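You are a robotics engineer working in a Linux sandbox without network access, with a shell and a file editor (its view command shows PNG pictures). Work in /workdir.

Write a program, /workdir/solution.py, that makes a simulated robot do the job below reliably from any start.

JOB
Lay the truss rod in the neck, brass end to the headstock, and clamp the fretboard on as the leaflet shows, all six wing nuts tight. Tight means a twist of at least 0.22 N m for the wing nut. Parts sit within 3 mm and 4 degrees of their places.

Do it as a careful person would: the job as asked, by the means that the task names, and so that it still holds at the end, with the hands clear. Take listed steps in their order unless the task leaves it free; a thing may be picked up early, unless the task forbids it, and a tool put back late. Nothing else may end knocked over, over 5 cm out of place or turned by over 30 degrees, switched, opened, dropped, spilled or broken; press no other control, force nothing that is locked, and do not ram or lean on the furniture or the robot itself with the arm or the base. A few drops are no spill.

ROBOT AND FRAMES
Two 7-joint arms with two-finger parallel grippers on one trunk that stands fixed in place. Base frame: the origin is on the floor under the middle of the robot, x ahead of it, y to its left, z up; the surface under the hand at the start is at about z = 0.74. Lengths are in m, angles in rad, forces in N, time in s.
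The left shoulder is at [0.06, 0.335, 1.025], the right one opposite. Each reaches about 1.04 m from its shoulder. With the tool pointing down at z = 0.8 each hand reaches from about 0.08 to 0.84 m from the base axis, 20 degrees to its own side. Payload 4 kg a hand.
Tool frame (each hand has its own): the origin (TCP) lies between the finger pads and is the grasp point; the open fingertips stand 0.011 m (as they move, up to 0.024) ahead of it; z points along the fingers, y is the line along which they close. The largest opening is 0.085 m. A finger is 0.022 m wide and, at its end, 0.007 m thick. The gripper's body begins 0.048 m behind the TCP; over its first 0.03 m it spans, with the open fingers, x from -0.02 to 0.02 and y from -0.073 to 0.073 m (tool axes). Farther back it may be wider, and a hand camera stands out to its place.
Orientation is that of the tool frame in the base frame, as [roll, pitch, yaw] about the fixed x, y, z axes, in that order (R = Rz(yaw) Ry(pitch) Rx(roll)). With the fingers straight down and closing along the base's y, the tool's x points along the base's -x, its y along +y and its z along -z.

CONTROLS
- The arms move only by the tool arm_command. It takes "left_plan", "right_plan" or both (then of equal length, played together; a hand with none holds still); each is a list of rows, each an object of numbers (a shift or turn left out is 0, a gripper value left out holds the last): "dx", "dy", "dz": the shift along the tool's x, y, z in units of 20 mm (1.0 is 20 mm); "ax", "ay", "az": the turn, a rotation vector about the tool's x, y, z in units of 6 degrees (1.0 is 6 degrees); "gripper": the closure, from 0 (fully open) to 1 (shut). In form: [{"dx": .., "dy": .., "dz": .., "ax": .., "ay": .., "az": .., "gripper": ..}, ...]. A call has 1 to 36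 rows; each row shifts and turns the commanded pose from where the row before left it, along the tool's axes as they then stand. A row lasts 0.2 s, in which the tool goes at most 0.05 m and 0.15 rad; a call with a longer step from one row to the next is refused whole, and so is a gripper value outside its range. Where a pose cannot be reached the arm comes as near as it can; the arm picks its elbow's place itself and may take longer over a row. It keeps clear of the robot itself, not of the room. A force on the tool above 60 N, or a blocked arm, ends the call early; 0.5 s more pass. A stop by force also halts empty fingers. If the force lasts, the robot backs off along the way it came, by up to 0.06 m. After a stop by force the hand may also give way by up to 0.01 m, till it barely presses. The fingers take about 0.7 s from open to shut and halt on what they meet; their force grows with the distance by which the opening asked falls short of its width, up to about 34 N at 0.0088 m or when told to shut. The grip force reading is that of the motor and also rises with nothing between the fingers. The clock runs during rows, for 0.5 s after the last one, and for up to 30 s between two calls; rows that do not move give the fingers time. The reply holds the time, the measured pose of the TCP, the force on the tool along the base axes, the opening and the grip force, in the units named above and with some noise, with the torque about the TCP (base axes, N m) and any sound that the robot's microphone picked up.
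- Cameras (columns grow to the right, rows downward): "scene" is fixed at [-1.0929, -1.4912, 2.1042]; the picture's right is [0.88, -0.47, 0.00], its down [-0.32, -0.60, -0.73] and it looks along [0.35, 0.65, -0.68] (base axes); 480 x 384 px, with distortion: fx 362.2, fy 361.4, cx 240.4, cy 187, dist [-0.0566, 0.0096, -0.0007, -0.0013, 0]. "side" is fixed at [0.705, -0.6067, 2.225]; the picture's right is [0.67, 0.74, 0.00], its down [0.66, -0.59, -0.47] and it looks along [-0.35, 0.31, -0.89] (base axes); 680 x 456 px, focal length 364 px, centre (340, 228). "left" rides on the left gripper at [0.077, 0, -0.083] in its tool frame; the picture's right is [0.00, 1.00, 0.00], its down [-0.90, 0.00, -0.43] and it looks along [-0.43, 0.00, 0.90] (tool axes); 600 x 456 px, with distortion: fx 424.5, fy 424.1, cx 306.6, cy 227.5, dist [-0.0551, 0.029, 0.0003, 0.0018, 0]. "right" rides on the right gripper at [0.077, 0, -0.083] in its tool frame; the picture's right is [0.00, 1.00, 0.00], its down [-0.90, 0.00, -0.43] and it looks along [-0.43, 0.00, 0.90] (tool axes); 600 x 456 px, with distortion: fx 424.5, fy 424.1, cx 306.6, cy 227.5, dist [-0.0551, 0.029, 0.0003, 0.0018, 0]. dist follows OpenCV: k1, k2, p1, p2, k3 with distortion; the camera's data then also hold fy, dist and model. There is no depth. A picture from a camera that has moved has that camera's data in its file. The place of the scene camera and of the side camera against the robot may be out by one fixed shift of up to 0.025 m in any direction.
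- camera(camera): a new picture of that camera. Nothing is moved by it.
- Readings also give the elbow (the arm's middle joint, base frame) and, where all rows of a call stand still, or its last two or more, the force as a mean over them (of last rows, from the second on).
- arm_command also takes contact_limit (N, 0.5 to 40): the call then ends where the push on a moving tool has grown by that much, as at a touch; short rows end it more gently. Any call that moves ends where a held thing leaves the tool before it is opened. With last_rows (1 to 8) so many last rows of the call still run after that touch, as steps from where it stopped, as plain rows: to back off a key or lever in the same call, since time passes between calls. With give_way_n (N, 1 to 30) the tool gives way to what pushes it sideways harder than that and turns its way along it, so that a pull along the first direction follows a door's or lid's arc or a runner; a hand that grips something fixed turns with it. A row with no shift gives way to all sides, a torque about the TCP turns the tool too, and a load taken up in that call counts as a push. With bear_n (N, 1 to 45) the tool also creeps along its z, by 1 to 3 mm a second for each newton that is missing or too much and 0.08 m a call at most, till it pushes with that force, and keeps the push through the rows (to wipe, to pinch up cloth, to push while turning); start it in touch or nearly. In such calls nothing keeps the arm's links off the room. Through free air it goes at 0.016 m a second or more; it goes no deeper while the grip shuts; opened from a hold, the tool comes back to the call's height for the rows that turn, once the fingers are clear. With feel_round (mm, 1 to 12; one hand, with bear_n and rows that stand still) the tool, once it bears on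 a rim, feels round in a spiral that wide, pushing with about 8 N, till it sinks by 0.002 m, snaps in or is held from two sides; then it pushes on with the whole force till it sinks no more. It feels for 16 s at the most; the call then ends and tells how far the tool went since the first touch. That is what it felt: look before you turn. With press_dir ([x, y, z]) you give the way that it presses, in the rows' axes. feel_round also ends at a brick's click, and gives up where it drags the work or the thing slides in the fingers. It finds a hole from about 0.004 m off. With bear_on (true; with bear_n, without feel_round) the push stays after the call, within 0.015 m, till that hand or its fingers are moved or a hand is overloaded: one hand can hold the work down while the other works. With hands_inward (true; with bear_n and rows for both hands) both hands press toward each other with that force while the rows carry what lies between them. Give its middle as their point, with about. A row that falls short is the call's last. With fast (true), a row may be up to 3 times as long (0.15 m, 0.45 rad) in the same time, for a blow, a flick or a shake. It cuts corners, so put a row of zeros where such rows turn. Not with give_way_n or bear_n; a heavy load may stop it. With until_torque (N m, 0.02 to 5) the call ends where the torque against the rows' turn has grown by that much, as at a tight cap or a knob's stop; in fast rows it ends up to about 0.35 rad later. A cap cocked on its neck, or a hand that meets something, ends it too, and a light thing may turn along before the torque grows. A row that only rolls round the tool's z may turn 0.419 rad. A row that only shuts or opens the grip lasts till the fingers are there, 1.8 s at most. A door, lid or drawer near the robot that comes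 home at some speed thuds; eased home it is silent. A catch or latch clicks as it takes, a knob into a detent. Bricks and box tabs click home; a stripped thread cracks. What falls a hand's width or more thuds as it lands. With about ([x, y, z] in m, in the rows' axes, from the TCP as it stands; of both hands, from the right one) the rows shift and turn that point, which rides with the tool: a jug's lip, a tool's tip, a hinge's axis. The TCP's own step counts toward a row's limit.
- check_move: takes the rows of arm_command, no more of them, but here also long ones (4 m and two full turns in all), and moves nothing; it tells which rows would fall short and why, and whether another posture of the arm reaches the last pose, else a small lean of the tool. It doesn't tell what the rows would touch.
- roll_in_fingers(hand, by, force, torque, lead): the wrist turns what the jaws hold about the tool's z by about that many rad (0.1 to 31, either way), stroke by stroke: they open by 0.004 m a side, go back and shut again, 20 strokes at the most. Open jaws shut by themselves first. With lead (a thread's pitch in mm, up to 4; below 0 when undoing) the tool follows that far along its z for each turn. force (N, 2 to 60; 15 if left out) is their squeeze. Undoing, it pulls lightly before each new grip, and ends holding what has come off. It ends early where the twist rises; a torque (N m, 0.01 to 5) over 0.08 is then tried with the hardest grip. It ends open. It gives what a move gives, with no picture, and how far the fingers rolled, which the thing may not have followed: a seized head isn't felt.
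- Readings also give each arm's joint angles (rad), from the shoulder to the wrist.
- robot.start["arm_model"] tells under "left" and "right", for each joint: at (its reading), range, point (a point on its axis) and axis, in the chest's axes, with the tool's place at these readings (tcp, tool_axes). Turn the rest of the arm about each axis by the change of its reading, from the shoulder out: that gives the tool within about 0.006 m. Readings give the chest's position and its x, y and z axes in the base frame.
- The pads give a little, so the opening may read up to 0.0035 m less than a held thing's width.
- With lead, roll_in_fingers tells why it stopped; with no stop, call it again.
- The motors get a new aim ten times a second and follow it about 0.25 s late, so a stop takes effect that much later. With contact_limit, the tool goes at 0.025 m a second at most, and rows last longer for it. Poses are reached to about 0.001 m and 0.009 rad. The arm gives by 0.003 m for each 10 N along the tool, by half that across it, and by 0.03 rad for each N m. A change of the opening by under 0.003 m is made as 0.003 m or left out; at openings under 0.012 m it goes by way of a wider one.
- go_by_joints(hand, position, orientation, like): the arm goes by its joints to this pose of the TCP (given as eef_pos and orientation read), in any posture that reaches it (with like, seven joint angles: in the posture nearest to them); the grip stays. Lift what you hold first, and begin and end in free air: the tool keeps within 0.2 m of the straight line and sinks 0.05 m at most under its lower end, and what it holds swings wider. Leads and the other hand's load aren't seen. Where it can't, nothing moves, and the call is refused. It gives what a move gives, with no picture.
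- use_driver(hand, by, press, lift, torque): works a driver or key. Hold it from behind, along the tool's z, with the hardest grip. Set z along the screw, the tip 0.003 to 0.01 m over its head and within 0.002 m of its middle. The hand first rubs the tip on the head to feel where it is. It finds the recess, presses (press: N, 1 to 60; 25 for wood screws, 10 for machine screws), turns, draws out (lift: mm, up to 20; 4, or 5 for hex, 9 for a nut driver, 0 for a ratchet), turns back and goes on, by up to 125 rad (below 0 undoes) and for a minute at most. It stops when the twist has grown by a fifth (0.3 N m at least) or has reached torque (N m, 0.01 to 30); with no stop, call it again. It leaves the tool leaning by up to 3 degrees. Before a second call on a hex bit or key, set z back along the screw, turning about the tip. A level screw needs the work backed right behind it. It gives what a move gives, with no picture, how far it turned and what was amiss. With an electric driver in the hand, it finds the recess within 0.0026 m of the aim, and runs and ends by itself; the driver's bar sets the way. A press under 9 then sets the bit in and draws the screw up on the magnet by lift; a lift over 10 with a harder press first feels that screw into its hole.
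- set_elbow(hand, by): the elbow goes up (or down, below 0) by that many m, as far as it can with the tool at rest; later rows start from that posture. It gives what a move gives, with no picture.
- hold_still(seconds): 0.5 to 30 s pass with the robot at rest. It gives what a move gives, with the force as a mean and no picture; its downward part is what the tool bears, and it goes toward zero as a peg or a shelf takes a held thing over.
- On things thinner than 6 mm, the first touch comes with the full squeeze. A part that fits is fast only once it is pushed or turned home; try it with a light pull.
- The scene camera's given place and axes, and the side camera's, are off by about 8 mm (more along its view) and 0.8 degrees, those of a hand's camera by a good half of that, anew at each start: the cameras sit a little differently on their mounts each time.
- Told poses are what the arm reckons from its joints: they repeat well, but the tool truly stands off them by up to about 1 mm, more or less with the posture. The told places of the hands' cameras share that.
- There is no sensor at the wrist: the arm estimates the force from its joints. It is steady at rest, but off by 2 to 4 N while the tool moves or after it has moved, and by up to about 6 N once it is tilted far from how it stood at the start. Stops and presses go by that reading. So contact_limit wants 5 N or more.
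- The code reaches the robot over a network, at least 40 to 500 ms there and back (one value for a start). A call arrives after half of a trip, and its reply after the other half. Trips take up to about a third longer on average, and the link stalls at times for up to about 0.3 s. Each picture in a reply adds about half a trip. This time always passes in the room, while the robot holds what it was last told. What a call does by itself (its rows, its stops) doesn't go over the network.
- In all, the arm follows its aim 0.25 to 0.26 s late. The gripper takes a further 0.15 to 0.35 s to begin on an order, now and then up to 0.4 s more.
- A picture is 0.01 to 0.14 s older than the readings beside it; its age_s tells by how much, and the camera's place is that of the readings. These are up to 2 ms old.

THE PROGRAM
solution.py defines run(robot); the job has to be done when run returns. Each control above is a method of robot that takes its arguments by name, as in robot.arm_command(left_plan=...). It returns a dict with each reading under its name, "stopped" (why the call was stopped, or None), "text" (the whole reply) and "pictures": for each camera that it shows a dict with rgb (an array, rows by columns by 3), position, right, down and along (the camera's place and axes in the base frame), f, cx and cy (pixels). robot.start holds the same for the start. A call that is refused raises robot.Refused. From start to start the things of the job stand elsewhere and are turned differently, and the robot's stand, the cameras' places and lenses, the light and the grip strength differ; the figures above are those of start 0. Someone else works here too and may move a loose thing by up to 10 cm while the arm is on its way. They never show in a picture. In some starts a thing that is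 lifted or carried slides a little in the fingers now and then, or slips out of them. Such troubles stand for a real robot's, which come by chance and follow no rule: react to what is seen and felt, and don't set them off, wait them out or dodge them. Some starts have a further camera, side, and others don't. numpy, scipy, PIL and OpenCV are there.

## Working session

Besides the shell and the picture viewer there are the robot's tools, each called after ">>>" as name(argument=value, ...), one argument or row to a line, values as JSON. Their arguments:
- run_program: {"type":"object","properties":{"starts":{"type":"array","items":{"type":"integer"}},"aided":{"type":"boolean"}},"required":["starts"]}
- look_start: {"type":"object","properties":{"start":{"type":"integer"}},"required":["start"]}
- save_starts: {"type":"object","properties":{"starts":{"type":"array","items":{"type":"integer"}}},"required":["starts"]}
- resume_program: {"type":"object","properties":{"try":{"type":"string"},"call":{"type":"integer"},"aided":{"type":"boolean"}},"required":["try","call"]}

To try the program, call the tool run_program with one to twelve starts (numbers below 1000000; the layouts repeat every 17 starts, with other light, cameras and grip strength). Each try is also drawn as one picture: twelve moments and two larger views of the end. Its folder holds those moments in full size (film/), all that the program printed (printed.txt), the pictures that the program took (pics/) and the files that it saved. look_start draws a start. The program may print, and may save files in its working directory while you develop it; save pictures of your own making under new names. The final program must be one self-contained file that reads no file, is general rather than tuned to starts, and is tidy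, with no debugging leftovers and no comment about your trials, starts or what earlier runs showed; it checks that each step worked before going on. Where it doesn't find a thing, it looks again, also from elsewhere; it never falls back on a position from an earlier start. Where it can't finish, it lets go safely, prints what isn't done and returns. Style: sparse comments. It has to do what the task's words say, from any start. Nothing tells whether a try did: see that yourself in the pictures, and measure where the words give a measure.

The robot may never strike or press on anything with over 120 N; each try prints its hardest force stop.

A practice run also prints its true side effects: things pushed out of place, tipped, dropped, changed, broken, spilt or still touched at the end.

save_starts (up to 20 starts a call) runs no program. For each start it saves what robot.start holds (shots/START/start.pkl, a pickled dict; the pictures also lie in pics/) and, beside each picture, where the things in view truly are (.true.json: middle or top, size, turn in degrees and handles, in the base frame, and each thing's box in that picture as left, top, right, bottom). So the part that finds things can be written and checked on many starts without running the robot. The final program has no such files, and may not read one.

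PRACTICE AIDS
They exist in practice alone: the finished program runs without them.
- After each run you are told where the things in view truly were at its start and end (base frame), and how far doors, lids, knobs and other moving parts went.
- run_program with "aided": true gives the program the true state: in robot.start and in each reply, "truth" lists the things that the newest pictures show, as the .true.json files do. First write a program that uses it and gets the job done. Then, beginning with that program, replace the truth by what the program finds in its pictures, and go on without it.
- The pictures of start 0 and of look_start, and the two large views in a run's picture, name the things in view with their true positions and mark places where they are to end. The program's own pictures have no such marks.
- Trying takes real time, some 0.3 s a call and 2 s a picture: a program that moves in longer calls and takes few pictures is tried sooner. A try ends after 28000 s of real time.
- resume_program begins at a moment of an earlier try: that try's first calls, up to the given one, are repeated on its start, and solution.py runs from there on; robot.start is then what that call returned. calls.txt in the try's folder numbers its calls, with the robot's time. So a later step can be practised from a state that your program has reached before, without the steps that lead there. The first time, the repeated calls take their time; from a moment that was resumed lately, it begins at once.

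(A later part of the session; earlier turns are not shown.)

>>> run_program(
  starts=[134,96,135,136,137,138,139,140,141,142,143,144],
)

```text
start 134: the program ran to its end; ended at 2500 s after 1135 calls; force stops 0; side effects: none; picture: runs/083_start134/film.png
truly, at the start (base frame, m): blue truss rod middle [0.762, 0.235, 0.745], turned -90.0 degrees; slotted rosewood fretboard middle [0.699, 0.291, 0.76], turned -86.0 degrees; long maple caul middle [0.682, -0.285, 0.752], turned -93.0 degrees; brass locating pin middle [0.6, -0.342, 0.766], turned -90.0 degrees; brass locating pin middle [0.6, -0.398, 0.766], turned -90.0 degrees; red clamp bar middle [0.75, -0.128, 0.746], turned 1.0 degrees; red clamp bar middle [0.799, -0.325, 0.746], turned -65.0 degrees; red clamp bar middle [0.916, -0.379, 0.746], turned -176.0 degrees; wing nut middle [0.438, -0.323, 0.748], turned -172.0 degrees; wing nut middle [0.781, -0.241, 0.748], turned 167.0 degrees; wing nut middle [0.397, -0.433, 0.748], turned -169.0 degrees; wing nut middle [0.584, -0.296, 0.757], turned -87.0 degrees; wing nut middle [0.531, -0.292, 0.757], turned -97.0 degrees; neck clamping jig middle [0.557, 0.09, 0.79], turned -90.0 degrees; wing nut board middle [0.552, -0.37, 0.75], turned -90.0 degrees; fretboard rest middle [0.699, 0.291, 0.748], turned -86.0 degrees
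truly, at the end (base frame, m): blue truss rod middle [0.557, 0.014, 0.783], turned -90.0 degrees; slotted rosewood fretboard middle [0.557, 0.005, 0.791], turned -90.0 degrees; long maple caul middle [0.557, 0.005, 0.806], turned -90.0 degrees; red clamp bar middle [0.557, -0.145, 0.824], turned -90.0 degrees; red clamp bar middle [0.557, 0.004, 0.824], turned -90.0 degrees; red clamp bar middle [0.558, 0.155, 0.824], turned -90.0 degrees; wing nut middle [0.51, 0.155, 0.84], turned 78.0 degrees; wing nut middle [0.604, -0.145, 0.84], turned -111.0 degrees; wing nut middle [0.604, 0.155, 0.84], turned 36.0 degrees; wing nut middle [0.604, 0.005, 0.84], turned 17.0 degrees; wing nut middle [0.51, 0.005, 0.84], turned -118.0 degrees; wing nut middle [0.51, -0.145, 0.84], turned -57.0 degrees; black speed knob middle [0.429, 0.711, 0.747], turned -90.0 degrees; short tone bar middle [0.432, -0.708, 0.747], turned 2.0 degrees; black speed knob middle [0.367, 0.723, 0.747], turned -90.0 degrees; short brace middle [0.567, -0.664, 0.745], turned 0.0 degrees
Setback: the clamp bar is not seen in the hand. [349]
END t=2500 calls 1135 done [1135]

start 96: the program ran to its end; ended at 2483 s after 1081 calls; force stops 0; side effects: none; picture: runs/083_start96/film.png
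truly, at the start (base frame, m): blue truss rod middle [0.758, 0.321, 0.745], turned -92.0 degrees; slotted rosewood fretboard middle [0.691, 0.347, 0.76], turned -87.0 degrees; long maple caul middle [0.68, -0.139, 0.752], turned -90.0 degrees; brass locating pin middle [0.579, -0.247, 0.766], turned -85.0 degrees; brass locating pin middle [0.584, -0.303, 0.766], turned -85.0 degrees; red clamp bar middle [0.751, 0.024, 0.746], turned -8.0 degrees; red clamp bar middle [0.747, -0.162, 0.746], turned -9.0 degrees; red clamp bar middle [0.745, -0.344, 0.746], turned -1.0 degrees; wing nut middle [0.906, -0.16, 0.748], turned -153.0 degrees; wing nut middle [0.486, -0.253, 0.757], turned -19.0 degrees; wing nut middle [0.377, -0.428, 0.748], turned 42.0 degrees; wing nut middle [0.656, -0.434, 0.748], turned 124.0 degrees; wing nut middle [0.592, -0.202, 0.757], turned 160.0 degrees; wing nut board middle [0.534, -0.28, 0.75], turned -85.0 degrees; neck clamping jig middle [0.557, 0.19, 0.79], turned -90.0 degrees; short brace middle [0.567, -0.564, 0.745], turned 0.0 degrees
truly, at the end (base frame, m): blue truss rod middle [0.557, 0.114, 0.783], turned -90.0 degrees; slotted rosewood fretboard middle [0.556, 0.105, 0.791], turned -90.0 degrees; long maple caul middle [0.556, 0.106, 0.806], turned -90.0 degrees; red clamp bar middle [0.557, -0.045, 0.824], turned -90.0 degrees; red clamp bar middle [0.556, 0.105, 0.824], turned -90.0 degrees; red clamp bar middle [0.558, 0.255, 0.824], turned -90.0 degrees; wing nut middle [0.51, 0.105, 0.84], turned -115.0 degrees; wing nut middle [0.604, -0.045, 0.84], turned 74.0 degrees; wing nut middle [0.51, 0.255, 0.84], turned 93.0 degrees; wing nut middle [0.604, 0.105, 0.84], turned 25.0 degrees; wing nut middle [0.604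, 0.255, 0.84], turned 35.0 degrees; wing nut middle [0.51, -0.045, 0.84], turned 118.0 degrees; short tone bar middle [0.432, -0.608, 0.747], turned 2.0 degrees; long tone bar middle [0.442, -0.652, 0.747], turned -1.0 degrees; short brace middle [0.567, -0.564, 0.745], turned 0.0 degrees; red-marked cross brace middle [0.497, -0.698, 0.747], turned 0.0 degrees
END t=2482 calls 1081 done [1081]

start 135: the program ran to its end; ended at 2426 s after 1082 calls; force stops 0; side effects: none; picture: runs/083_start135/film.png
truly, at the start (base frame, m): blue truss rod middle [0.751, 0.33, 0.745], turned -90.0 degrees; slotted rosewood fretboard middle [0.679, 0.296, 0.76], turned -92.0 degrees; long maple caul middle [0.678, -0.252, 0.752], turned -89.0 degrees; brass locating pin middle [0.6, -0.292, 0.766], turned -90.0 degrees; brass locating pin middle [0.6, -0.348, 0.766], turned -90.0 degrees; red clamp bar middle [0.751, -0.054, 0.746], turned -1.0 degrees; red clamp bar middle [0.744, -0.223, 0.746], turned 4.0 degrees; red clamp bar middle [0.878, -0.202, 0.746], turned -86.0 degrees; wing nut middle [0.57, -0.458, 0.748], turned -24.0 degrees; wing nut middle [0.404, -0.128, 0.748], turned 46.0 degrees; wing nut middle [0.805, -0.193, 0.748], turned -107.0 degrees; wing nut middle [0.788, -0.334, 0.748], turned 95.0 degrees; wing nut middle [0.304, -0.241, 0.748], turned -29.0 degrees; wing nut middle [0.846, -0.325, 0.748], turned -168.0 degrees; wing nut board middle [0.552, -0.32, 0.75], turned -90.0 degrees; neck clamping jig middle [0.557, 0.14, 0.79], turned -90.0 degrees
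truly, at the end (base frame, m): blue truss rod middle [0.556, 0.064, 0.783], turned -90.0 degrees; slotted rosewood fretboard middle [0.556, 0.054, 0.791], turned -90.0 degrees; long maple caul middle [0.557, 0.055, 0.806], turned -90.0 degrees; red clamp bar middle [0.557, -0.095, 0.824], turned -91.0 degrees; red clamp bar middle [0.556, 0.055, 0.824], turned -90.0 degrees; red clamp bar middle [0.556, 0.205, 0.824], turned -90.0 degrees; wing nut middle [0.603, 0.205, 0.84], turned 29.0 degrees; wing nut middle [0.51, -0.095, 0.84], turned 128.0 degrees; wing nut middle [0.604, -0.095, 0.84], turned 62.0 degrees; wing nut middle [0.603, 0.055, 0.84], turned 18.0 degrees; wing nut middle [0.509, 0.055, 0.84], turned 72.0 degrees; wing nut middle [0.509, 0.205, 0.84], turned 95.0 degrees; short tone bar middle [0.432, -0.658, 0.747], turned 2.0 degrees; long tone bar middle [0.442, -0.702, 0.747], turned -1.0 degrees; short brace middle [0.567, -0.614, 0.745], turned 0.0 degrees; short brace middle [0.587, -0.658, 0.745], turned 3.0 degrees
END t=2425 calls 1082 done [1082]

start 136: the program ran to its end; ended at 2545 s after 1086 calls; force stops 0; side effects: none; picture: runs/083_start136/film.png
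truly, at the start (base frame, m): blue truss rod middle [0.773, 0.376, 0.745], turned -89.0 degrees; slotted rosewood fretboard middle [0.697, 0.354, 0.76], turned -86.0 degrees; long maple caul middle [0.689, -0.137, 0.752], turned -92.0 degrees; brass locating pin middle [0.604, -0.231, 0.766], turned -88.0 degrees; brass locating pin middle [0.606, -0.287, 0.766], turned -88.0 degrees; red clamp bar middle [0.758, 0.031, 0.746], turned -8.0 degrees; red clamp bar middle [0.759, -0.156, 0.746], turned 0.0 degrees; red clamp bar middle [0.879, -0.212, 0.746], turned 5.0 degrees; wing nut middle [0.433, -0.005, 0.748], turned -54.0 degrees; wing nut middle [0.694, -0.403, 0.748], turned 45.0 degrees; wing nut middle [0.761, -0.27, 0.748], turned 4.0 degrees; wing nut middle [0.545, -0.194, 0.757], turned -39.0 degrees; wing nut middle [0.774, -0.331, 0.748], turned 120.0 degrees; neck clamping jig middle [0.557, 0.19, 0.79], turned -90.0 degrees; wing nut board middle [0.557, -0.261, 0.75], turned -88.0 degrees; fretboard rest middle [0.697, 0.354, 0.748], turned -86.0 degrees
truly, at the end (base frame, m): blue truss rod middle [0.557, 0.114, 0.783], turned -90.0 degrees; slotted rosewood fretboard middle [0.557, 0.105, 0.791], turned -90.0 degrees; long maple caul middle [0.556, 0.105, 0.806], turned -90.0 degrees; red clamp bar middle [0.557, -0.045, 0.824], turned -91.0 degrees; red clamp bar middle [0.557, 0.105, 0.824], turned -90.0 degrees; red clamp bar middle [0.557, 0.255, 0.824], turned -89.0 degrees; wing nut middle [0.509, -0.045, 0.84], turned -49.0 degrees; wing nut middle [0.604, 0.255, 0.84], turned 46.0 degrees; wing nut middle [0.604, 0.105, 0.84], turned 21.0 degrees; wing nut middle [0.51, 0.105, 0.84], turned 68.0 degrees; wing nut middle [0.603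, -0.045, 0.84], turned 79.0 degrees; wing nut middle [0.51, 0.255, 0.84], turned 89.0 degrees; short tone bar middle [0.432, -0.608, 0.747], turned 2.0 degrees; long tone bar middle [0.442, -0.652, 0.747], turned -1.0 degrees; red-marked cross brace middle [0.497, -0.698, 0.747], turned 0.0 degrees; black speed knob middle [0.429, 0.811, 0.747], turned -90.0 degrees
END t=2545 calls 1086 done [1086]

start 137: the program ran to its end; ended at 2460 s after 1124 calls; force stops 0; side effects: none; picture: runs/083_start137/film.png
truly, at the start (base frame, m): blue truss rod middle [0.75, 0.329, 0.745], turned -89.0 degrees; slotted rosewood fretboard middle [0.679, 0.37, 0.76], turned -89.0 degrees; long maple caul middle [0.682, -0.139, 0.752], turned -91.0 degrees; brass locating pin middle [0.58, -0.224, 0.766], turned -86.0 degrees; brass locating pin middle [0.584, -0.28, 0.766], turned -86.0 degrees; red clamp bar middle [0.757, 0.01, 0.746], turned 0.0 degrees; red clamp bar middle [0.773, -0.173, 0.746], turned 179.0 degrees; red clamp bar middle [0.781, -0.378, 0.746], turned 164.0 degrees; wing nut middle [0.587, -0.412, 0.748], turned -131.0 degrees; wing nut middle [0.387, -0.269, 0.748], turned 166.0 degrees; wing nut middle [0.516, -0.24, 0.757], turned 133.0 degrees; wing nut middle [0.747, -0.063, 0.75], turned 80.0 degrees; wing nut middle [0.919, -0.142, 0.748], turned -78.0 degrees; wing nut board middle [0.534, -0.256, 0.75], turned -86.0 degrees; neck clamping jig middle [0.557, 0.19, 0.79], turned -90.0 degrees
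truly, at the end (base frame, m): blue truss rod middle [0.557, 0.115, 0.783], turned -90.0 degrees; slotted rosewood fretboard middle [0.557, 0.105, 0.791], turned -90.0 degrees; long maple caul middle [0.557, 0.106, 0.806], turned -90.0 degrees; red clamp bar middle [0.557, -0.044, 0.824], turned 90.0 degrees; red clamp bar middle [0.557, 0.106, 0.824], turned 91.0 degrees; red clamp bar middle [0.557, 0.255, 0.824], turned 89.0 degrees; wing nut middle [0.604, 0.255, 0.84], turned 42.0 degrees; wing nut middle [0.51, 0.105, 0.84], turned 81.0 degrees; wing nut middle [0.51, 0.255, 0.84], turned 79.0 degrees; wing nut middle [0.509, -0.045, 0.84], turned 132.0 degrees; wing nut middle [0.603, -0.045, 0.84], turned 81.0 degrees; wing nut middle [0.604, 0.105, 0.84], turned 54.0 degrees; short tone bar middle [0.432, -0.608, 0.747], turned 2.0 degrees; long tone bar middle [0.442, -0.652, 0.747], turned -1.0 degrees; red-marked cross brace middle [0.497, -0.698, 0.747], turned 0.0 degrees; short brace middle [0.587, -0.608, 0.745], turned 3.0 degrees
Setback: the clamp bar has moved. [305]
END t=2460 calls 1124 done [1124]

start 138: the program ran to its end; ended at 2784 s after 1488 calls; force stops 0; side effects: none; picture: runs/083_start138/film.png
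truly, at the start (base frame, m): blue truss rod middle [0.767, 0.288, 0.745], turned -88.0 degrees; slotted rosewood fretboard middle [0.69, 0.287, 0.76], turned -95.0 degrees; long maple caul middle [0.674, -0.21, 0.752], turned -92.0 degrees; brass locating pin middle [0.6, -0.292, 0.766], turned -90.0 degrees; brass locating pin middle [0.6, -0.348, 0.766], turned -90.0 degrees; red clamp bar middle [0.748, -0.031, 0.746], turned 7.0 degrees; red clamp bar middle [0.9, -0.296, 0.746], turned -169.0 degrees; red clamp bar middle [0.817, -0.347, 0.746], turned -26.0 degrees; wing nut middle [0.502, -0.462, 0.748], turned 50.0 degrees; wing nut middle [0.416, -0.381, 0.748], turned 71.0 degrees; wing nut middle [0.753, -0.461, 0.748], turned 152.0 degrees; wing nut middle [0.743, -0.194, 0.748], turned 116.0 degrees; wing nut middle [0.369, -0.216, 0.748], turned -84.0 degrees; wing nut middle [0.666, -0.502, 0.748], turned -155.0 degrees; wing nut board middle [0.552, -0.32, 0.75], turned -90.0 degrees; neck clamping jig middle [0.557, 0.14, 0.79], turned -90.0 degrees
truly, at the end (base frame, m): blue truss rod middle [0.557, 0.064, 0.783], turned -90.0 degrees; slotted rosewood fretboard middle [0.557, 0.055, 0.791], turned -90.0 degrees; long maple caul middle [0.557, 0.056, 0.806], turned -90.0 degrees; red clamp bar middle [0.557, -0.094, 0.824], turned 90.0 degrees; red clamp bar middle [0.557, 0.205, 0.824], turned -90.0 degrees; red clamp bar middle [0.557, 0.056, 0.824], turned -90.0 degrees; wing nut middle [0.604, 0.055, 0.84], turned 41.0 degrees; wing nut middle [0.51, 0.055, 0.84], turned 60.0 degrees; wing nut middle [0.51, 0.205, 0.84], turned 79.0 degrees; wing nut middle [0.604, -0.095, 0.84], turned 72.0 degrees; wing nut middle [0.51, -0.095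, 0.84], turned -67.0 degrees; wing nut middle [0.604, 0.205, 0.84], turned 35.0 degrees; short tone bar middle [0.432, -0.658, 0.747], turned 2.0 degrees; long tone bar middle [0.442, -0.702, 0.747], turned -1.0 degrees; short brace middle [0.567, -0.614, 0.745], turned 0.0 degrees; short brace middle [0.587, -0.658, 0.745], turned 3.0 degrees
Setback: the truss rod does not lie in its place. [115]
Setback: the pin slipped out of the fingers. [219]
Setback: the pin slipped out of the fingers. [256]
Setback: the pin is not where it was. [337]
Setback: the pin slipped out of the fingers. [372]
Setback: the jaws closed to 0 mm on the pin. [430]
Setback: the pin is not where it was. [464]
Setback: the pin is not where it was. [516]
Setback: the right hand was stopped on its way: the arm fell short. [742]
END t=2784 calls 1488 done [1488]

start 139: the program ran to its end; ended at 2381 s after 1113 calls; force stops 0; side effects: none; picture: runs/083_start139/film.png
truly, at the start (base frame, m): blue truss rod middle [0.753, 0.327, 0.745], turned -90.0 degrees; slotted rosewood fretboard middle [0.679, 0.334, 0.76], turned -88.0 degrees; long maple caul middle [0.667, -0.153, 0.752], turned -91.0 degrees; brass locating pin middle [0.563, -0.274, 0.766], turned -82.0 degrees; brass locating pin middle [0.571, -0.329, 0.766], turned -82.0 degrees; red clamp bar middle [0.756, 0.029, 0.746], turned 0.0 degrees; red clamp bar middle [0.727, -0.183, 0.746], turned -4.0 degrees; red clamp bar middle [0.818, -0.298, 0.746], turned 138.0 degrees; wing nut middle [0.389, -0.119, 0.748], turned -82.0 degrees; wing nut middle [0.501, -0.237, 0.757], turned -87.0 degrees; wing nut middle [0.38, -0.385, 0.748], turned 40.0 degrees; wing nut middle [0.837, -0.185, 0.748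], turned -112.0 degrees; wing nut middle [0.514, -0.364, 0.757], turned 114.0 degrees; wing nut middle [0.787, -0.19, 0.748], turned 105.0 degrees; neck clamping jig middle [0.557, 0.19, 0.79], turned -90.0 degrees; wing nut board middle [0.52, -0.308, 0.75], turned -82.0 degrees
truly, at the end (base frame, m): blue truss rod middle [0.557, 0.114, 0.783], turned -90.0 degrees; slotted rosewood fretboard middle [0.557, 0.105, 0.791], turned -90.0 degrees; long maple caul middle [0.557, 0.105, 0.806], turned -90.0 degrees; red clamp bar middle [0.557, -0.044, 0.824], turned 90.0 degrees; red clamp bar middle [0.557, 0.106, 0.824], turned -90.0 degrees; red clamp bar middle [0.557, 0.255, 0.824], turned 90.0 degrees; wing nut middle [0.51, -0.045, 0.84], turned -65.0 degrees; wing nut middle [0.604, -0.045, 0.84], turned 94.0 degrees; wing nut middle [0.604, 0.255, 0.84], turned 64.0 degrees; wing nut middle [0.604, 0.105, 0.84], turned 43.0 degrees; wing nut middle [0.51, 0.255, 0.84], turned 81.0 degrees; wing nut middle [0.51, 0.105, 0.84], turned 62.0 degrees; short tone bar middle [0.432, -0.608, 0.747], turned 2.0 degrees; long tone bar middle [0.442, -0.652, 0.747], turned -1.0 degrees; short brace middle [0.567, -0.564, 0.745], turned 0.0 degrees; red-marked cross brace middle [0.497, -0.698, 0.747], turned 0.0 degrees
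END t=2381 calls 1113 done [1113]

start 140: the program ran to its end; ended at 2288 s after 1212 calls; force stops 0; side effects: none; picture: runs/083_start140/film.png
truly, at the start (base frame, m): blue truss rod middle [0.746, 0.335, 0.745], turned -92.0 degrees; slotted rosewood fretboard middle [0.679, 0.375, 0.76], turned -91.0 degrees; long maple caul middle [0.674, -0.137, 0.752], turned -89.0 degrees; brass locating pin middle [0.6, -0.242, 0.766], turned -90.0 degrees; brass locating pin middle [0.6, -0.298, 0.766], turned -90.0 degrees; red clamp bar middle [0.757, 0.033, 0.746], turned -178.0 degrees; red clamp bar middle [0.892, -0.2, 0.746], turned -130.0 degrees; red clamp bar middle [0.889, -0.343, 0.746], turned -117.0 degrees; wing nut middle [0.598, -0.445, 0.748], turned -92.0 degrees; wing nut middle [0.532, -0.235, 0.757], turned 3.0 degrees; wing nut middle [0.398, -0.244, 0.748], turned -75.0 degrees; wing nut middle [0.464, -0.416, 0.748], turned 0.0 degrees; wing nut middle [0.738, -0.12, 0.748], turned 106.0 degrees; wing nut middle [0.759, -0.193, 0.748], turned 56.0 degrees; wing nut board middle [0.552, -0.27, 0.75], turned -90.0 degrees; neck clamping jig middle [0.557, 0.19, 0.79], turned -90.0 degrees
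truly, at the end (base frame, m): blue truss rod middle [0.557, 0.114, 0.783], turned -90.0 degrees; slotted rosewood fretboard middle [0.557, 0.105, 0.791], turned -90.0 degrees; long maple caul middle [0.558, 0.105, 0.806], turned -90.0 degrees; red clamp bar middle [0.558, -0.045, 0.824], turned -90.0 degrees; red clamp bar middle [0.557, 0.106, 0.824], turned -90.0 degrees; red clamp bar middle [0.558, 0.255, 0.824], turned -90.0 degrees; wing nut middle [0.51, 0.255, 0.84], turned 64.0 degrees; wing nut middle [0.51, -0.045, 0.84], turned 135.0 degrees; wing nut middle [0.51, 0.105, 0.84], turned 73.0 degrees; wing nut middle [0.604, 0.105, 0.84], turned -147.0 degrees; wing nut middle [0.604, 0.255, 0.84], turned 39.0 degrees; wing nut middle [0.604, -0.045, 0.84], turned 81.0 degrees; short tone bar middle [0.432, -0.608, 0.747], turned 2.0 degrees; long tone bar middle [0.442, -0.652, 0.747], turned -1.0 degrees; red-marked cross brace middle [0.497, -0.698, 0.747], turned 0.0 degrees; hardware board middle [0.562, 0.835, 0.75], turned -90.0 degrees
Setback: the wing nut slipped out of the fingers. [500]
Setback: the wing nut slipped out of the fingers. [653]
>  SOUND ['heard: thud'] [957]
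Setback: the wing nut slipped out of the fingers. [957]
END t=2288 calls 1212 done [1212]

start 141: the program ran to its end; ended at 2072 s after 1034 calls; force stops 0; side effects: none; picture: runs/083_start141/film.png
truly, at the start (base frame, m): blue truss rod middle [0.772, 0.327, 0.745], turned -90.0 degrees; slotted rosewood fretboard middle [0.685, 0.388, 0.76], turned -90.0 degrees; long maple caul middle [0.684, -0.15, 0.752], turned -90.0 degrees; brass locating pin middle [0.591, -0.225, 0.766], turned -89.0 degrees; brass locating pin middle [0.592, -0.281, 0.766], turned -89.0 degrees; red clamp bar middle [0.741, 0.006, 0.746], turned -3.0 degrees; red clamp bar middle [0.813, -0.14, 0.746], turned 91.0 degrees; red clamp bar middle [0.888, -0.305, 0.746], turned 143.0 degrees; wing nut middle [0.396, -0.246, 0.748], turned -1.0 degrees; wing nut middle [0.387, -0.072, 0.748], turned 78.0 degrees; wing nut middle [0.337, -0.133, 0.748], turned -15.0 degrees; wing nut middle [0.764, -0.22, 0.748], turned -138.0 degrees; wing nut middle [0.569, -0.417, 0.748], turned -123.0 degrees; wing nut middle [0.75, -0.298, 0.748], turned -122.0 degrees; wing nut board middle [0.544, -0.254, 0.75], turned -89.0 degrees; neck clamping jig middle [0.557, 0.19, 0.79], turned -90.0 degrees
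truly, at the end (base frame, m): blue truss rod middle [0.557, 0.114, 0.783], turned -90.0 degrees; slotted rosewood fretboard middle [0.557, 0.104, 0.791], turned -90.0 degrees; long maple caul middle [0.557, 0.105, 0.806], turned -90.0 degrees; red clamp bar middle [0.557, -0.045, 0.824], turned -91.0 degrees; red clamp bar middle [0.558, 0.105, 0.824], turned 90.0 degrees; red clamp bar middle [0.558, 0.255, 0.824], turned 90.0 degrees; wing nut middle [0.604, 0.105, 0.84], turned 47.0 degrees; wing nut middle [0.51, -0.045, 0.84], turned 120.0 degrees; wing nut middle [0.51, 0.105, 0.84], turned -119.0 degrees; wing nut middle [0.604, -0.045, 0.84], turned 79.0 degrees; wing nut middle [0.604, 0.255, 0.84], turned 39.0 degrees; wing nut middle [0.51, 0.255, 0.84], turned 81.0 degrees; short tone bar middle [0.432, -0.608, 0.747], turned 2.0 degrees; long tone bar middle [0.442, -0.652, 0.747], turned -1.0 degrees; short brace middle [0.567, -0.564, 0.745], turned 0.0 degrees; red-marked cross brace middle [0.497, -0.698, 0.747], turned 0.0 degrees
END t=2072 calls 1034 done [1034]

start 142: the program ran to its end; ended at 2197 s after 978 calls; force stops 0; side effects: none; picture: runs/083_start142/film.png
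truly, at the start (base frame, m): blue truss rod middle [0.76, 0.308, 0.745], turned -93.0 degrees; slotted rosewood fretboard middle [0.683, 0.377, 0.76], turned -87.0 degrees; long maple caul middle [0.67, -0.136, 0.752], turned -90.0 degrees; brass locating pin middle [0.596, -0.236, 0.766], turned -88.0 degrees; brass locating pin middle [0.599, -0.292, 0.766], turned -88.0 degrees; red clamp bar middle [0.754, 0.013, 0.746], turned 8.0 degrees; red clamp bar middle [0.738, -0.172, 0.746], turned -6.0 degrees; red clamp bar middle [0.839, -0.245, 0.746], turned -168.0 degrees; wing nut middle [0.388, -0.08, 0.748], turned -91.0 degrees; wing nut middle [0.776, -0.285, 0.748], turned 43.0 degrees; wing nut middle [0.568, -0.398, 0.748], turned 3.0 degrees; wing nut middle [0.498, -0.395, 0.748], turned 9.0 degrees; wing nut middle [0.355, -0.154, 0.748], turned 99.0 degrees; wing nut middle [0.345, -0.22, 0.748], turned 32.0 degrees; neck clamping jig middle [0.557, 0.19, 0.79], turned -90.0 degrees; wing nut board middle [0.549, -0.266, 0.75], turned -88.0 degrees
truly, at the end (base frame, m): slotted rosewood fretboard middle [0.557, 0.106, 0.791], turned -90.0 degrees; long maple caul middle [0.557, 0.106, 0.806], turned -90.0 degrees; red clamp bar middle [0.557, -0.044, 0.824], turned 90.0 degrees; red clamp bar middle [0.557, 0.105, 0.824], turned -90.0 degrees; red clamp bar middle [0.558, 0.254, 0.824], turned -90.0 degrees; wing nut middle [0.51, -0.045, 0.84], turned 121.0 degrees; wing nut middle [0.604, 0.105, 0.84], turned 44.0 degrees; wing nut middle [0.604, 0.255, 0.84], turned 68.0 degrees; wing nut middle [0.51, 0.255, 0.84], turned 86.0 degrees; wing nut middle [0.604, -0.045, 0.84], turned 79.0 degrees; wing nut middle [0.51, 0.105, 0.84],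 turned 57.0 degrees; short tone bar middle [0.432, -0.608, 0.747], turned 2.0 degrees; long tone bar middle [0.442, -0.652, 0.747], turned -1.0 degrees; short brace middle [0.567, -0.564, 0.745], turned 0.0 degrees; red-marked cross brace middle [0.497, -0.698, 0.747], turned 0.0 degrees; short brace middle [0.587, -0.608, 0.745], turned 3.0 degrees
END t=2196 calls 978 done [978]

start 143: the program ran to its end; ended at 2345 s after 1132 calls; force stops 0; side effects: none; picture: runs/083_start143/film.png
truly, at the start (base frame, m): blue truss rod middle [0.74, 0.205, 0.745], turned -91.0 degrees; slotted rosewood fretboard middle [0.681, 0.29, 0.76], turned -90.0 degrees; long maple caul middle [0.686, -0.235, 0.752], turned -88.0 degrees; brass locating pin middle [0.6, -0.342, 0.766], turned -90.0 degrees; brass locating pin middle [0.6, -0.398, 0.766], turned -90.0 degrees; red clamp bar middle [0.754, -0.118, 0.746], turned -3.0 degrees; red clamp bar middle [0.839, -0.243, 0.746], turned -89.0 degrees; red clamp bar middle [0.503, -0.522, 0.746], turned -88.0 degrees; wing nut middle [0.399, -0.083, 0.748], turned 151.0 degrees; wing nut middle [0.674, -0.524, 0.748], turned -59.0 degrees; wing nut middle [0.783, -0.369, 0.748], turned 70.0 degrees; wing nut middle [0.791, -0.303, 0.748], turned 160.0 degrees; neck clamping jig middle [0.557, 0.09, 0.79], turned -90.0 degrees; wing nut board middle [0.552, -0.37, 0.75], turned -90.0 degrees; fretboard rest middle [0.681, 0.29, 0.748], turned -90.0 degrees; leaflet middle [0.888, 0.008, 0.873], turned -89.0 degrees
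truly, at the end (base frame, m): blue truss rod middle [0.557, 0.014, 0.783], turned -90.0 degrees; slotted rosewood fretboard middle [0.557, 0.005, 0.791], turned -90.0 degrees; long maple caul middle [0.557, 0.006, 0.806], turned -90.0 degrees; red clamp bar middle [0.557, -0.144, 0.824], turned -90.0 degrees; red clamp bar middle [0.557, 0.006, 0.824], turned -90.0 degrees; red clamp bar middle [0.557, 0.155, 0.824], turned -91.0 degrees; wing nut middle [0.51, 0.005, 0.84], turned -134.0 degrees; wing nut middle [0.509, -0.145, 0.84], turned -70.0 degrees; wing nut middle [0.604, 0.155, 0.84], turned -148.0 degrees; wing nut middle [0.604, 0.005, 0.84], turned 18.0 degrees; wing nut middle [0.603, -0.145, 0.84], turned -120.0 degrees; wing nut middle [0.51, 0.155, 0.84], turned 80.0 degrees; black speed knob middle [0.429, 0.711, 0.747], turned -90.0 degrees; short tone bar middle [0.432, -0.708, 0.747], turned 2.0 degrees; black speed knob middle [0.367, 0.723, 0.747], turned -90.0 degrees; long tone bar middle [0.442, -0.752, 0.747], turned -1.0 degrees
END t=2345 calls 1132 done [1132]

start 144: the program ran to its end; ended at 2292 s after 1137 calls; force stops 0; side effects: none; picture: runs/083_start144/film.png
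truly, at the start (base frame, m): blue truss rod middle [0.749, 0.447, 0.745], turned -92.0 degrees; slotted rosewood fretboard middle [0.678, 0.454, 0.76], turned -89.0 degrees; long maple caul middle [0.676, -0.084, 0.752], turned -87.0 degrees; brass locating pin middle [0.591, -0.127, 0.766], turned -88.0 degrees; brass locating pin middle [0.594, -0.183, 0.766], turned -88.0 degrees; red clamp bar middle [0.752, 0.148, 0.746], turned 8.0 degrees; red clamp bar middle [0.878, -0.162, 0.746], turned 103.0 degrees; red clamp bar middle [0.9, -0.239, 0.746], turned 103.0 degrees; wing nut middle [0.809, -0.071, 0.748], turned 148.0 degrees; wing nut middle [0.308, -0.003, 0.748], turned -99.0 degrees; wing nut middle [0.358, 0.126, 0.748], turned -31.0 degrees; wing nut middle [0.47, -0.25, 0.748], turned 13.0 degrees; wing nut middle [0.6, -0.3, 0.748], turned -133.0 degrees; wing nut middle [0.75, -0.222, 0.748], turned 65.0 degrees; wing nut board middle [0.545, -0.157, 0.75], turned -88.0 degrees; neck clamping jig middle [0.557, 0.29, 0.79], turned -90.0 degrees
truly, at the end (base frame, m): blue truss rod middle [0.557, 0.214, 0.783], turned -90.0 degrees; slotted rosewood fretboard middle [0.557, 0.204, 0.791], turned -90.0 degrees; long maple caul middle [0.557, 0.204, 0.806], turned -90.0 degrees; red clamp bar middle [0.557, 0.055, 0.824], turned 90.0 degrees; red clamp bar middle [0.558, 0.206, 0.824], turned 90.0 degrees; red clamp bar middle [0.556, 0.356, 0.824], turned -90.0 degrees; wing nut middle [0.604, 0.055, 0.84], turned -127.0 degrees; wing nut middle [0.51, 0.205, 0.84], turned -108.0 degrees; wing nut middle [0.51, 0.055, 0.84], turned 64.0 degrees; wing nut middle [0.51, 0.355, 0.84], turned 94.0 degrees; wing nut middle [0.604, 0.355,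 0.84], turned -148.0 degrees; wing nut middle [0.604, 0.205, 0.84], turned -123.0 degrees; long tone bar middle [0.442, -0.552, 0.747], turned -1.0 degrees; short tone bar middle [0.432, -0.508, 0.747], turned 2.0 degrees; red-marked cross brace middle [0.497, -0.598, 0.747], turned 0.0 degrees; short brace middle [0.587, -0.508, 0.745], turned 3.0 degrees
Setback: the clamp bar is not where it was. [356]
END t=2292 calls 1137 done [1137]
```

```bash
cd /workdir; cp -r src data/src_083; grep -H "NO WAY\|rose aslant\| way " runs/083_*/log.txt | cut -c6-170 | head -70; cd dev && python3 audit.py 083
```

```text
083_start134/log.txt:   [75] way left n=1 gaps start 25.0 goal 5.2 leaflet 5.2 from [ 725.  168. 1028.] to [762. 251. 810.]
083_start134/log.txt:   [205] NO WAY right gaps start 24.8 goal 25.0 from [ 554. -202.  891.] to [ 541. -215.  884.]
083_start134/log.txt:   [205] NO WAY right gaps start 24.8 goal 25.0 from [ 554. -202.  891.] to [ 553. -218.  884.]
083_start134/log.txt:   [205] NO WAY right gaps start 24.8 goal 25.0 from [ 554. -202.  891.] to [ 567. -217.  884.]
083_start134/log.txt:   [205] NO WAY right gaps start 24.8 goal 25.0 from [ 554. -202.  891.] to [ 584. -217.  878.]
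083_start134/log.txt:   [282] NO WAY left gaps start 25.0 goal 25.0 from [430. 560. 990.] to [ 459. -142.  978.]
083_start134/log.txt:   [282] NO WAY left gaps start 25.0 goal 25.0 from [430. 560. 990.] to [ 450. -187.  962.]
083_start134/log.txt:   [282] NO WAY left gaps start 25.0 goal 25.0 from [430. 560. 990.] to [ 440. -191. 1043.]
083_start134/log.txt:   [345] NO WAY left gaps start 25.0 goal 20.8 from [430. 560. 990.] to [589.  83. 990.]
083_start135/log.txt:   [197] NO WAY right gaps start 25.0 goal 25.0 from [ 556. -152.  891.] to [ 544. -166.  884.]
083_start135/log.txt:   [197] NO WAY right gaps start 25.0 goal 25.0 from [ 556. -152.  891.] to [ 557. -168.  884.]
083_start135/log.txt:   [197] NO WAY right gaps start 25.0 goal 25.0 from [ 556. -152.  891.] to [ 571. -165.  884.]
083_start135/log.txt:   [265] way right n=1 gaps start 25.0 goal 18.7 leaflet 18.7 from [731. -63. 822.] to [751. -74. 810.]
083_start135/log.txt:   [334] way right n=3 gaps start 6.2 goal 10.0 leaflet 9.4 from [ 867. -209.  809.] to [544. 205. 878.]
083_start136/log.txt:   [193] NO WAY right gaps start 25.0 goal 25.0 from [ 560. -103.  890.] to [ 549. -117.  884.]
083_start136/log.txt:   [193] NO WAY right gaps start 25.0 goal 25.0 from [ 560. -103.  890.] to [ 562. -119.  884.]
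083_start136/log.txt:   [193] NO WAY right gaps start 25.0 goal 25.0 from [ 560. -103.  890.] to [ 575. -115.  884.]
083_start137/log.txt:   [193] NO WAY right gaps start 25.0 goal 25.0 from [ 557. -101.  892.] to [ 546. -116.  885.]
083_start137/log.txt:   [193] NO WAY right gaps start 25.0 goal 25.0 from [ 557. -101.  892.] to [ 560. -117.  885.]
083_start137/log.txt:   [193] NO WAY right gaps start 25.0 goal 25.0 from [ 557. -101.  892.] to [ 573. -113.  885.]
083_start137/log.txt:   [274] way left n=4 gaps start 25.0 goal 12.8 leaflet 12.8 from [748.  33. 821.] to [757.  41. 806.]
083_start137/log.txt:   [699] way right n=3 gaps start 16.2 goal 20.7 leaflet 16.2 from [ 906. -148.  811.] to [400.  60. 799.]
083_start138/log.txt:   [555] NO WAY left gaps start 25.0 goal 24.9 from [430. 560. 990.] to [495. 143. 898.]
083_start138/log.txt:   [555] NO WAY left gaps start 25.0 goal 24.5 from [430. 560. 990.] to [459. 180. 898.]
083_start138/log.txt:   [590] NO WAY right gaps start 25.0 goal 25.0 from [ 557. -152.  891.] to [ 545. -166.  885.]
083_start138/log.txt:   [590] NO WAY right gaps start 25.0 goal 25.0 from [ 557. -152.  891.] to [ 558. -169.  885.]
083_start138/log.txt:   [590] NO WAY right gaps start 25.0 goal 25.0 from [ 557. -152.  891.] to [ 571. -166.  885.]
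083_start138/log.txt:   [685] NO WAY right gaps start 25.0 goal 20.5 from [ 430. -560.  990.] to [457. -12. 944.]
083_start138/log.txt:   [784] way right n=1 gaps start 25.0 goal 18.3 leaflet 18.3 from [ 857. -298.  811.] to [ 866. -264.  806.]
083_start139/log.txt:   [191] NO WAY right gaps start 25.0 goal 25.0 from [ 556. -102.  891.] to [ 546. -116.  884.]
083_start139/log.txt:   [191] NO WAY right gaps start 25.0 goal 25.0 from [ 556. -102.  891.] to [ 559. -118.  884.]
083_start139/log.txt:   [191] NO WAY right gaps start 25.0 goal 25.0 from [ 556. -102.  891.] to [ 572. -114.  884.]
083_start139/log.txt:   [271] way left n=4 gaps start 25.0 goal 13.5 leaflet 13.5 from [747.  52. 821.] to [756.  49. 810.]
083_start139/log.txt:   [671] way right n=3 gaps start 25.0 goal 18.2 leaflet 18.2 from [ 824. -205.  824.] to [ 803. -193.  804.]
083_start140/log.txt:   [197] NO WAY right gaps start 25.0 goal 25.0 from [ 557. -102.  892.] to [ 546. -117.  885.]
083_start140/log.txt:   [197] NO WAY right gaps start 25.0 goal 25.0 from [ 557. -102.  892.] to [ 560. -118.  885.]
083_start140/log.txt:   [197] NO WAY right gaps start 25.0 goal 25.0 from [ 557. -102.  892.] to [ 573. -114.  885.]
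083_start140/log.txt:   [274] way left n=1 gaps start 25.0 goal 16.0 leaflet 16.0 from [735.  34. 822.] to [756.  53. 809.]
083_start140/log.txt:   [301] way right n=1 gaps start 25.0 goal 6.4 leaflet 6.4 from [ 849. -207.  812.] to [ 863. -195.  806.]
083_start140/log.txt:   [308] way right n=4 gaps start 18.6 goal 10.0 leaflet 19.2 from [ 885. -199.  812.] to [550. 105. 882.]
083_start141/log.txt:   [75] way left n=1 gaps start 25.0 goal 8.4 leaflet 8.4 from [ 744.  255. 1028.] to [772. 342. 810.]
083_start141/log.txt:   [199] NO WAY right gaps start 25.0 goal 25.0 from [ 557. -103.  890.] to [ 546. -118.  884.]
083_start141/log.txt:   [199] NO WAY right gaps start 25.0 goal 25.0 from [ 557. -103.  890.] to [ 560. -120.  884.]
083_start141/log.txt:   [199] NO WAY right gaps start 25.0 goal 25.0 from [ 557. -103.  890.] to [ 573. -116.  884.]
083_start141/log.txt:   [223] NO WAY right gaps start 25.0 goal 25.0 from [ 559. -103.  890.] to [ 548. -118.  883.]
083_start141/log.txt:   [223] NO WAY right gaps start 25.0 goal 25.0 from [ 559. -103.  890.] to [ 561. -120.  883.]
083_start141/log.txt:   [223] NO WAY right gaps start 25.0 goal 25.0 from [ 559. -103.  890.] to [ 574. -116.  883.]
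083_start142/log.txt:   [75] way left n=1 gaps start 25.0 goal 16.3 leaflet 16.3 from [ 768.  314. 1038.] to [760. 322. 810.]
083_start142/log.txt:   [193] NO WAY right gaps start 25.0 goal 25.0 from [ 557. -102.  893.] to [ 546. -117.  886.]
083_start142/log.txt:   [193] NO WAY right gaps start 25.0 goal 25.0 from [ 557. -102.  893.] to [ 560. -118.  886.]
083_start142/log.txt:   [193] NO WAY right gaps start 25.0 goal 25.0 from [ 557. -102.  893.] to [ 572. -114.  886.]
083_start142/log.txt:   [270] way left n=4 gaps start 25.0 goal 19.8 leaflet 19.8 from [745.  34. 821.] to [751.  33. 810.]
083_start143/log.txt:   [194] NO WAY right gaps start 25.0 goal 25.0 from [ 553. -202.  892.] to [ 540. -214.  885.]
083_start143/log.txt:   [194] NO WAY right gaps start 25.0 goal 25.0 from [ 553. -202.  892.] to [ 553. -218.  885.]
083_start143/log.txt:   [194] NO WAY right gaps start 25.0 goal 25.0 from [ 553. -202.  892.] to [ 567. -216.  885.]
083_start143/log.txt:   [194] NO WAY right gaps start 25.0 goal 25.0 from [ 553. -202.  892.] to [ 584. -216.  880.]
083_start143/log.txt:   [222] NO WAY right gaps start 24.3 goal 25.0 from [ 553. -203.  891.] to [ 540. -215.  885.]
083_start143/log.txt:   [222] NO WAY right gaps start 24.3 goal 25.0 from [ 553. -203.  891.] to [ 553. -219.  885.]
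083_start143/log.txt:   [222] NO WAY right gaps start 24.3 goal 25.0 from [ 553. -203.  891.] to [ 567. -217.  885.]
083_start143/log.txt:   [222] NO WAY right gaps start 24.3 goal 25.0 from [ 553. -203.  891.] to [ 584. -217.  879.]
083_start143/log.txt:   [284] NO WAY left gaps start 22.1 goal 25.0 from [561. 212. 910.] to [540. 225. 903.]
083_start143/log.txt:   [284] NO WAY left gaps start 22.1 goal 25.0 from [561. 212. 910.] to [553. 229. 903.]
083_start143/log.txt:   [284] NO WAY left gaps start 22.1 goal 25.0 from [561. 212. 910.] to [566. 228. 903.]
083_start143/log.txt:   [284] NO WAY left gaps start 22.1 goal 20.1 from [561. 212. 910.] to [578. 221. 903.]
083_start143/log.txt:   [356] way right n=3 gaps start 14.1 goal 10.0 leaflet 15.8 from [ 813. -243.  812.] to [531.   5. 878.]
083_start144/log.txt:   [193] NO WAY right gaps start 21.9 goal 25.0 from [560.  -2. 891.] to [539. -14. 885.]
083_start144/log.txt:   [193] NO WAY right gaps start 21.9 goal 25.0 from [560.  -2. 891.] to [552. -18. 885.]
083_start144/log.txt:   [193] NO WAY right gaps start 21.9 goal 25.0 from [560.  -2. 891.] to [565. -18. 885.]
083_start144/log.txt:   [193] NO WAY right gaps start 21.9 goal 20.8 from [560.  -2. 891.] to [577. -12. 885.]
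083_start144/log.txt:   [217] NO WAY right gaps start 21.8 goal 25.0 from [559.  -2. 890.] to [538. -14. 884.]
083_start139 matched, unmoved, median mm: (58, 32, 0.0)
12 tries, 1 doubtful
```

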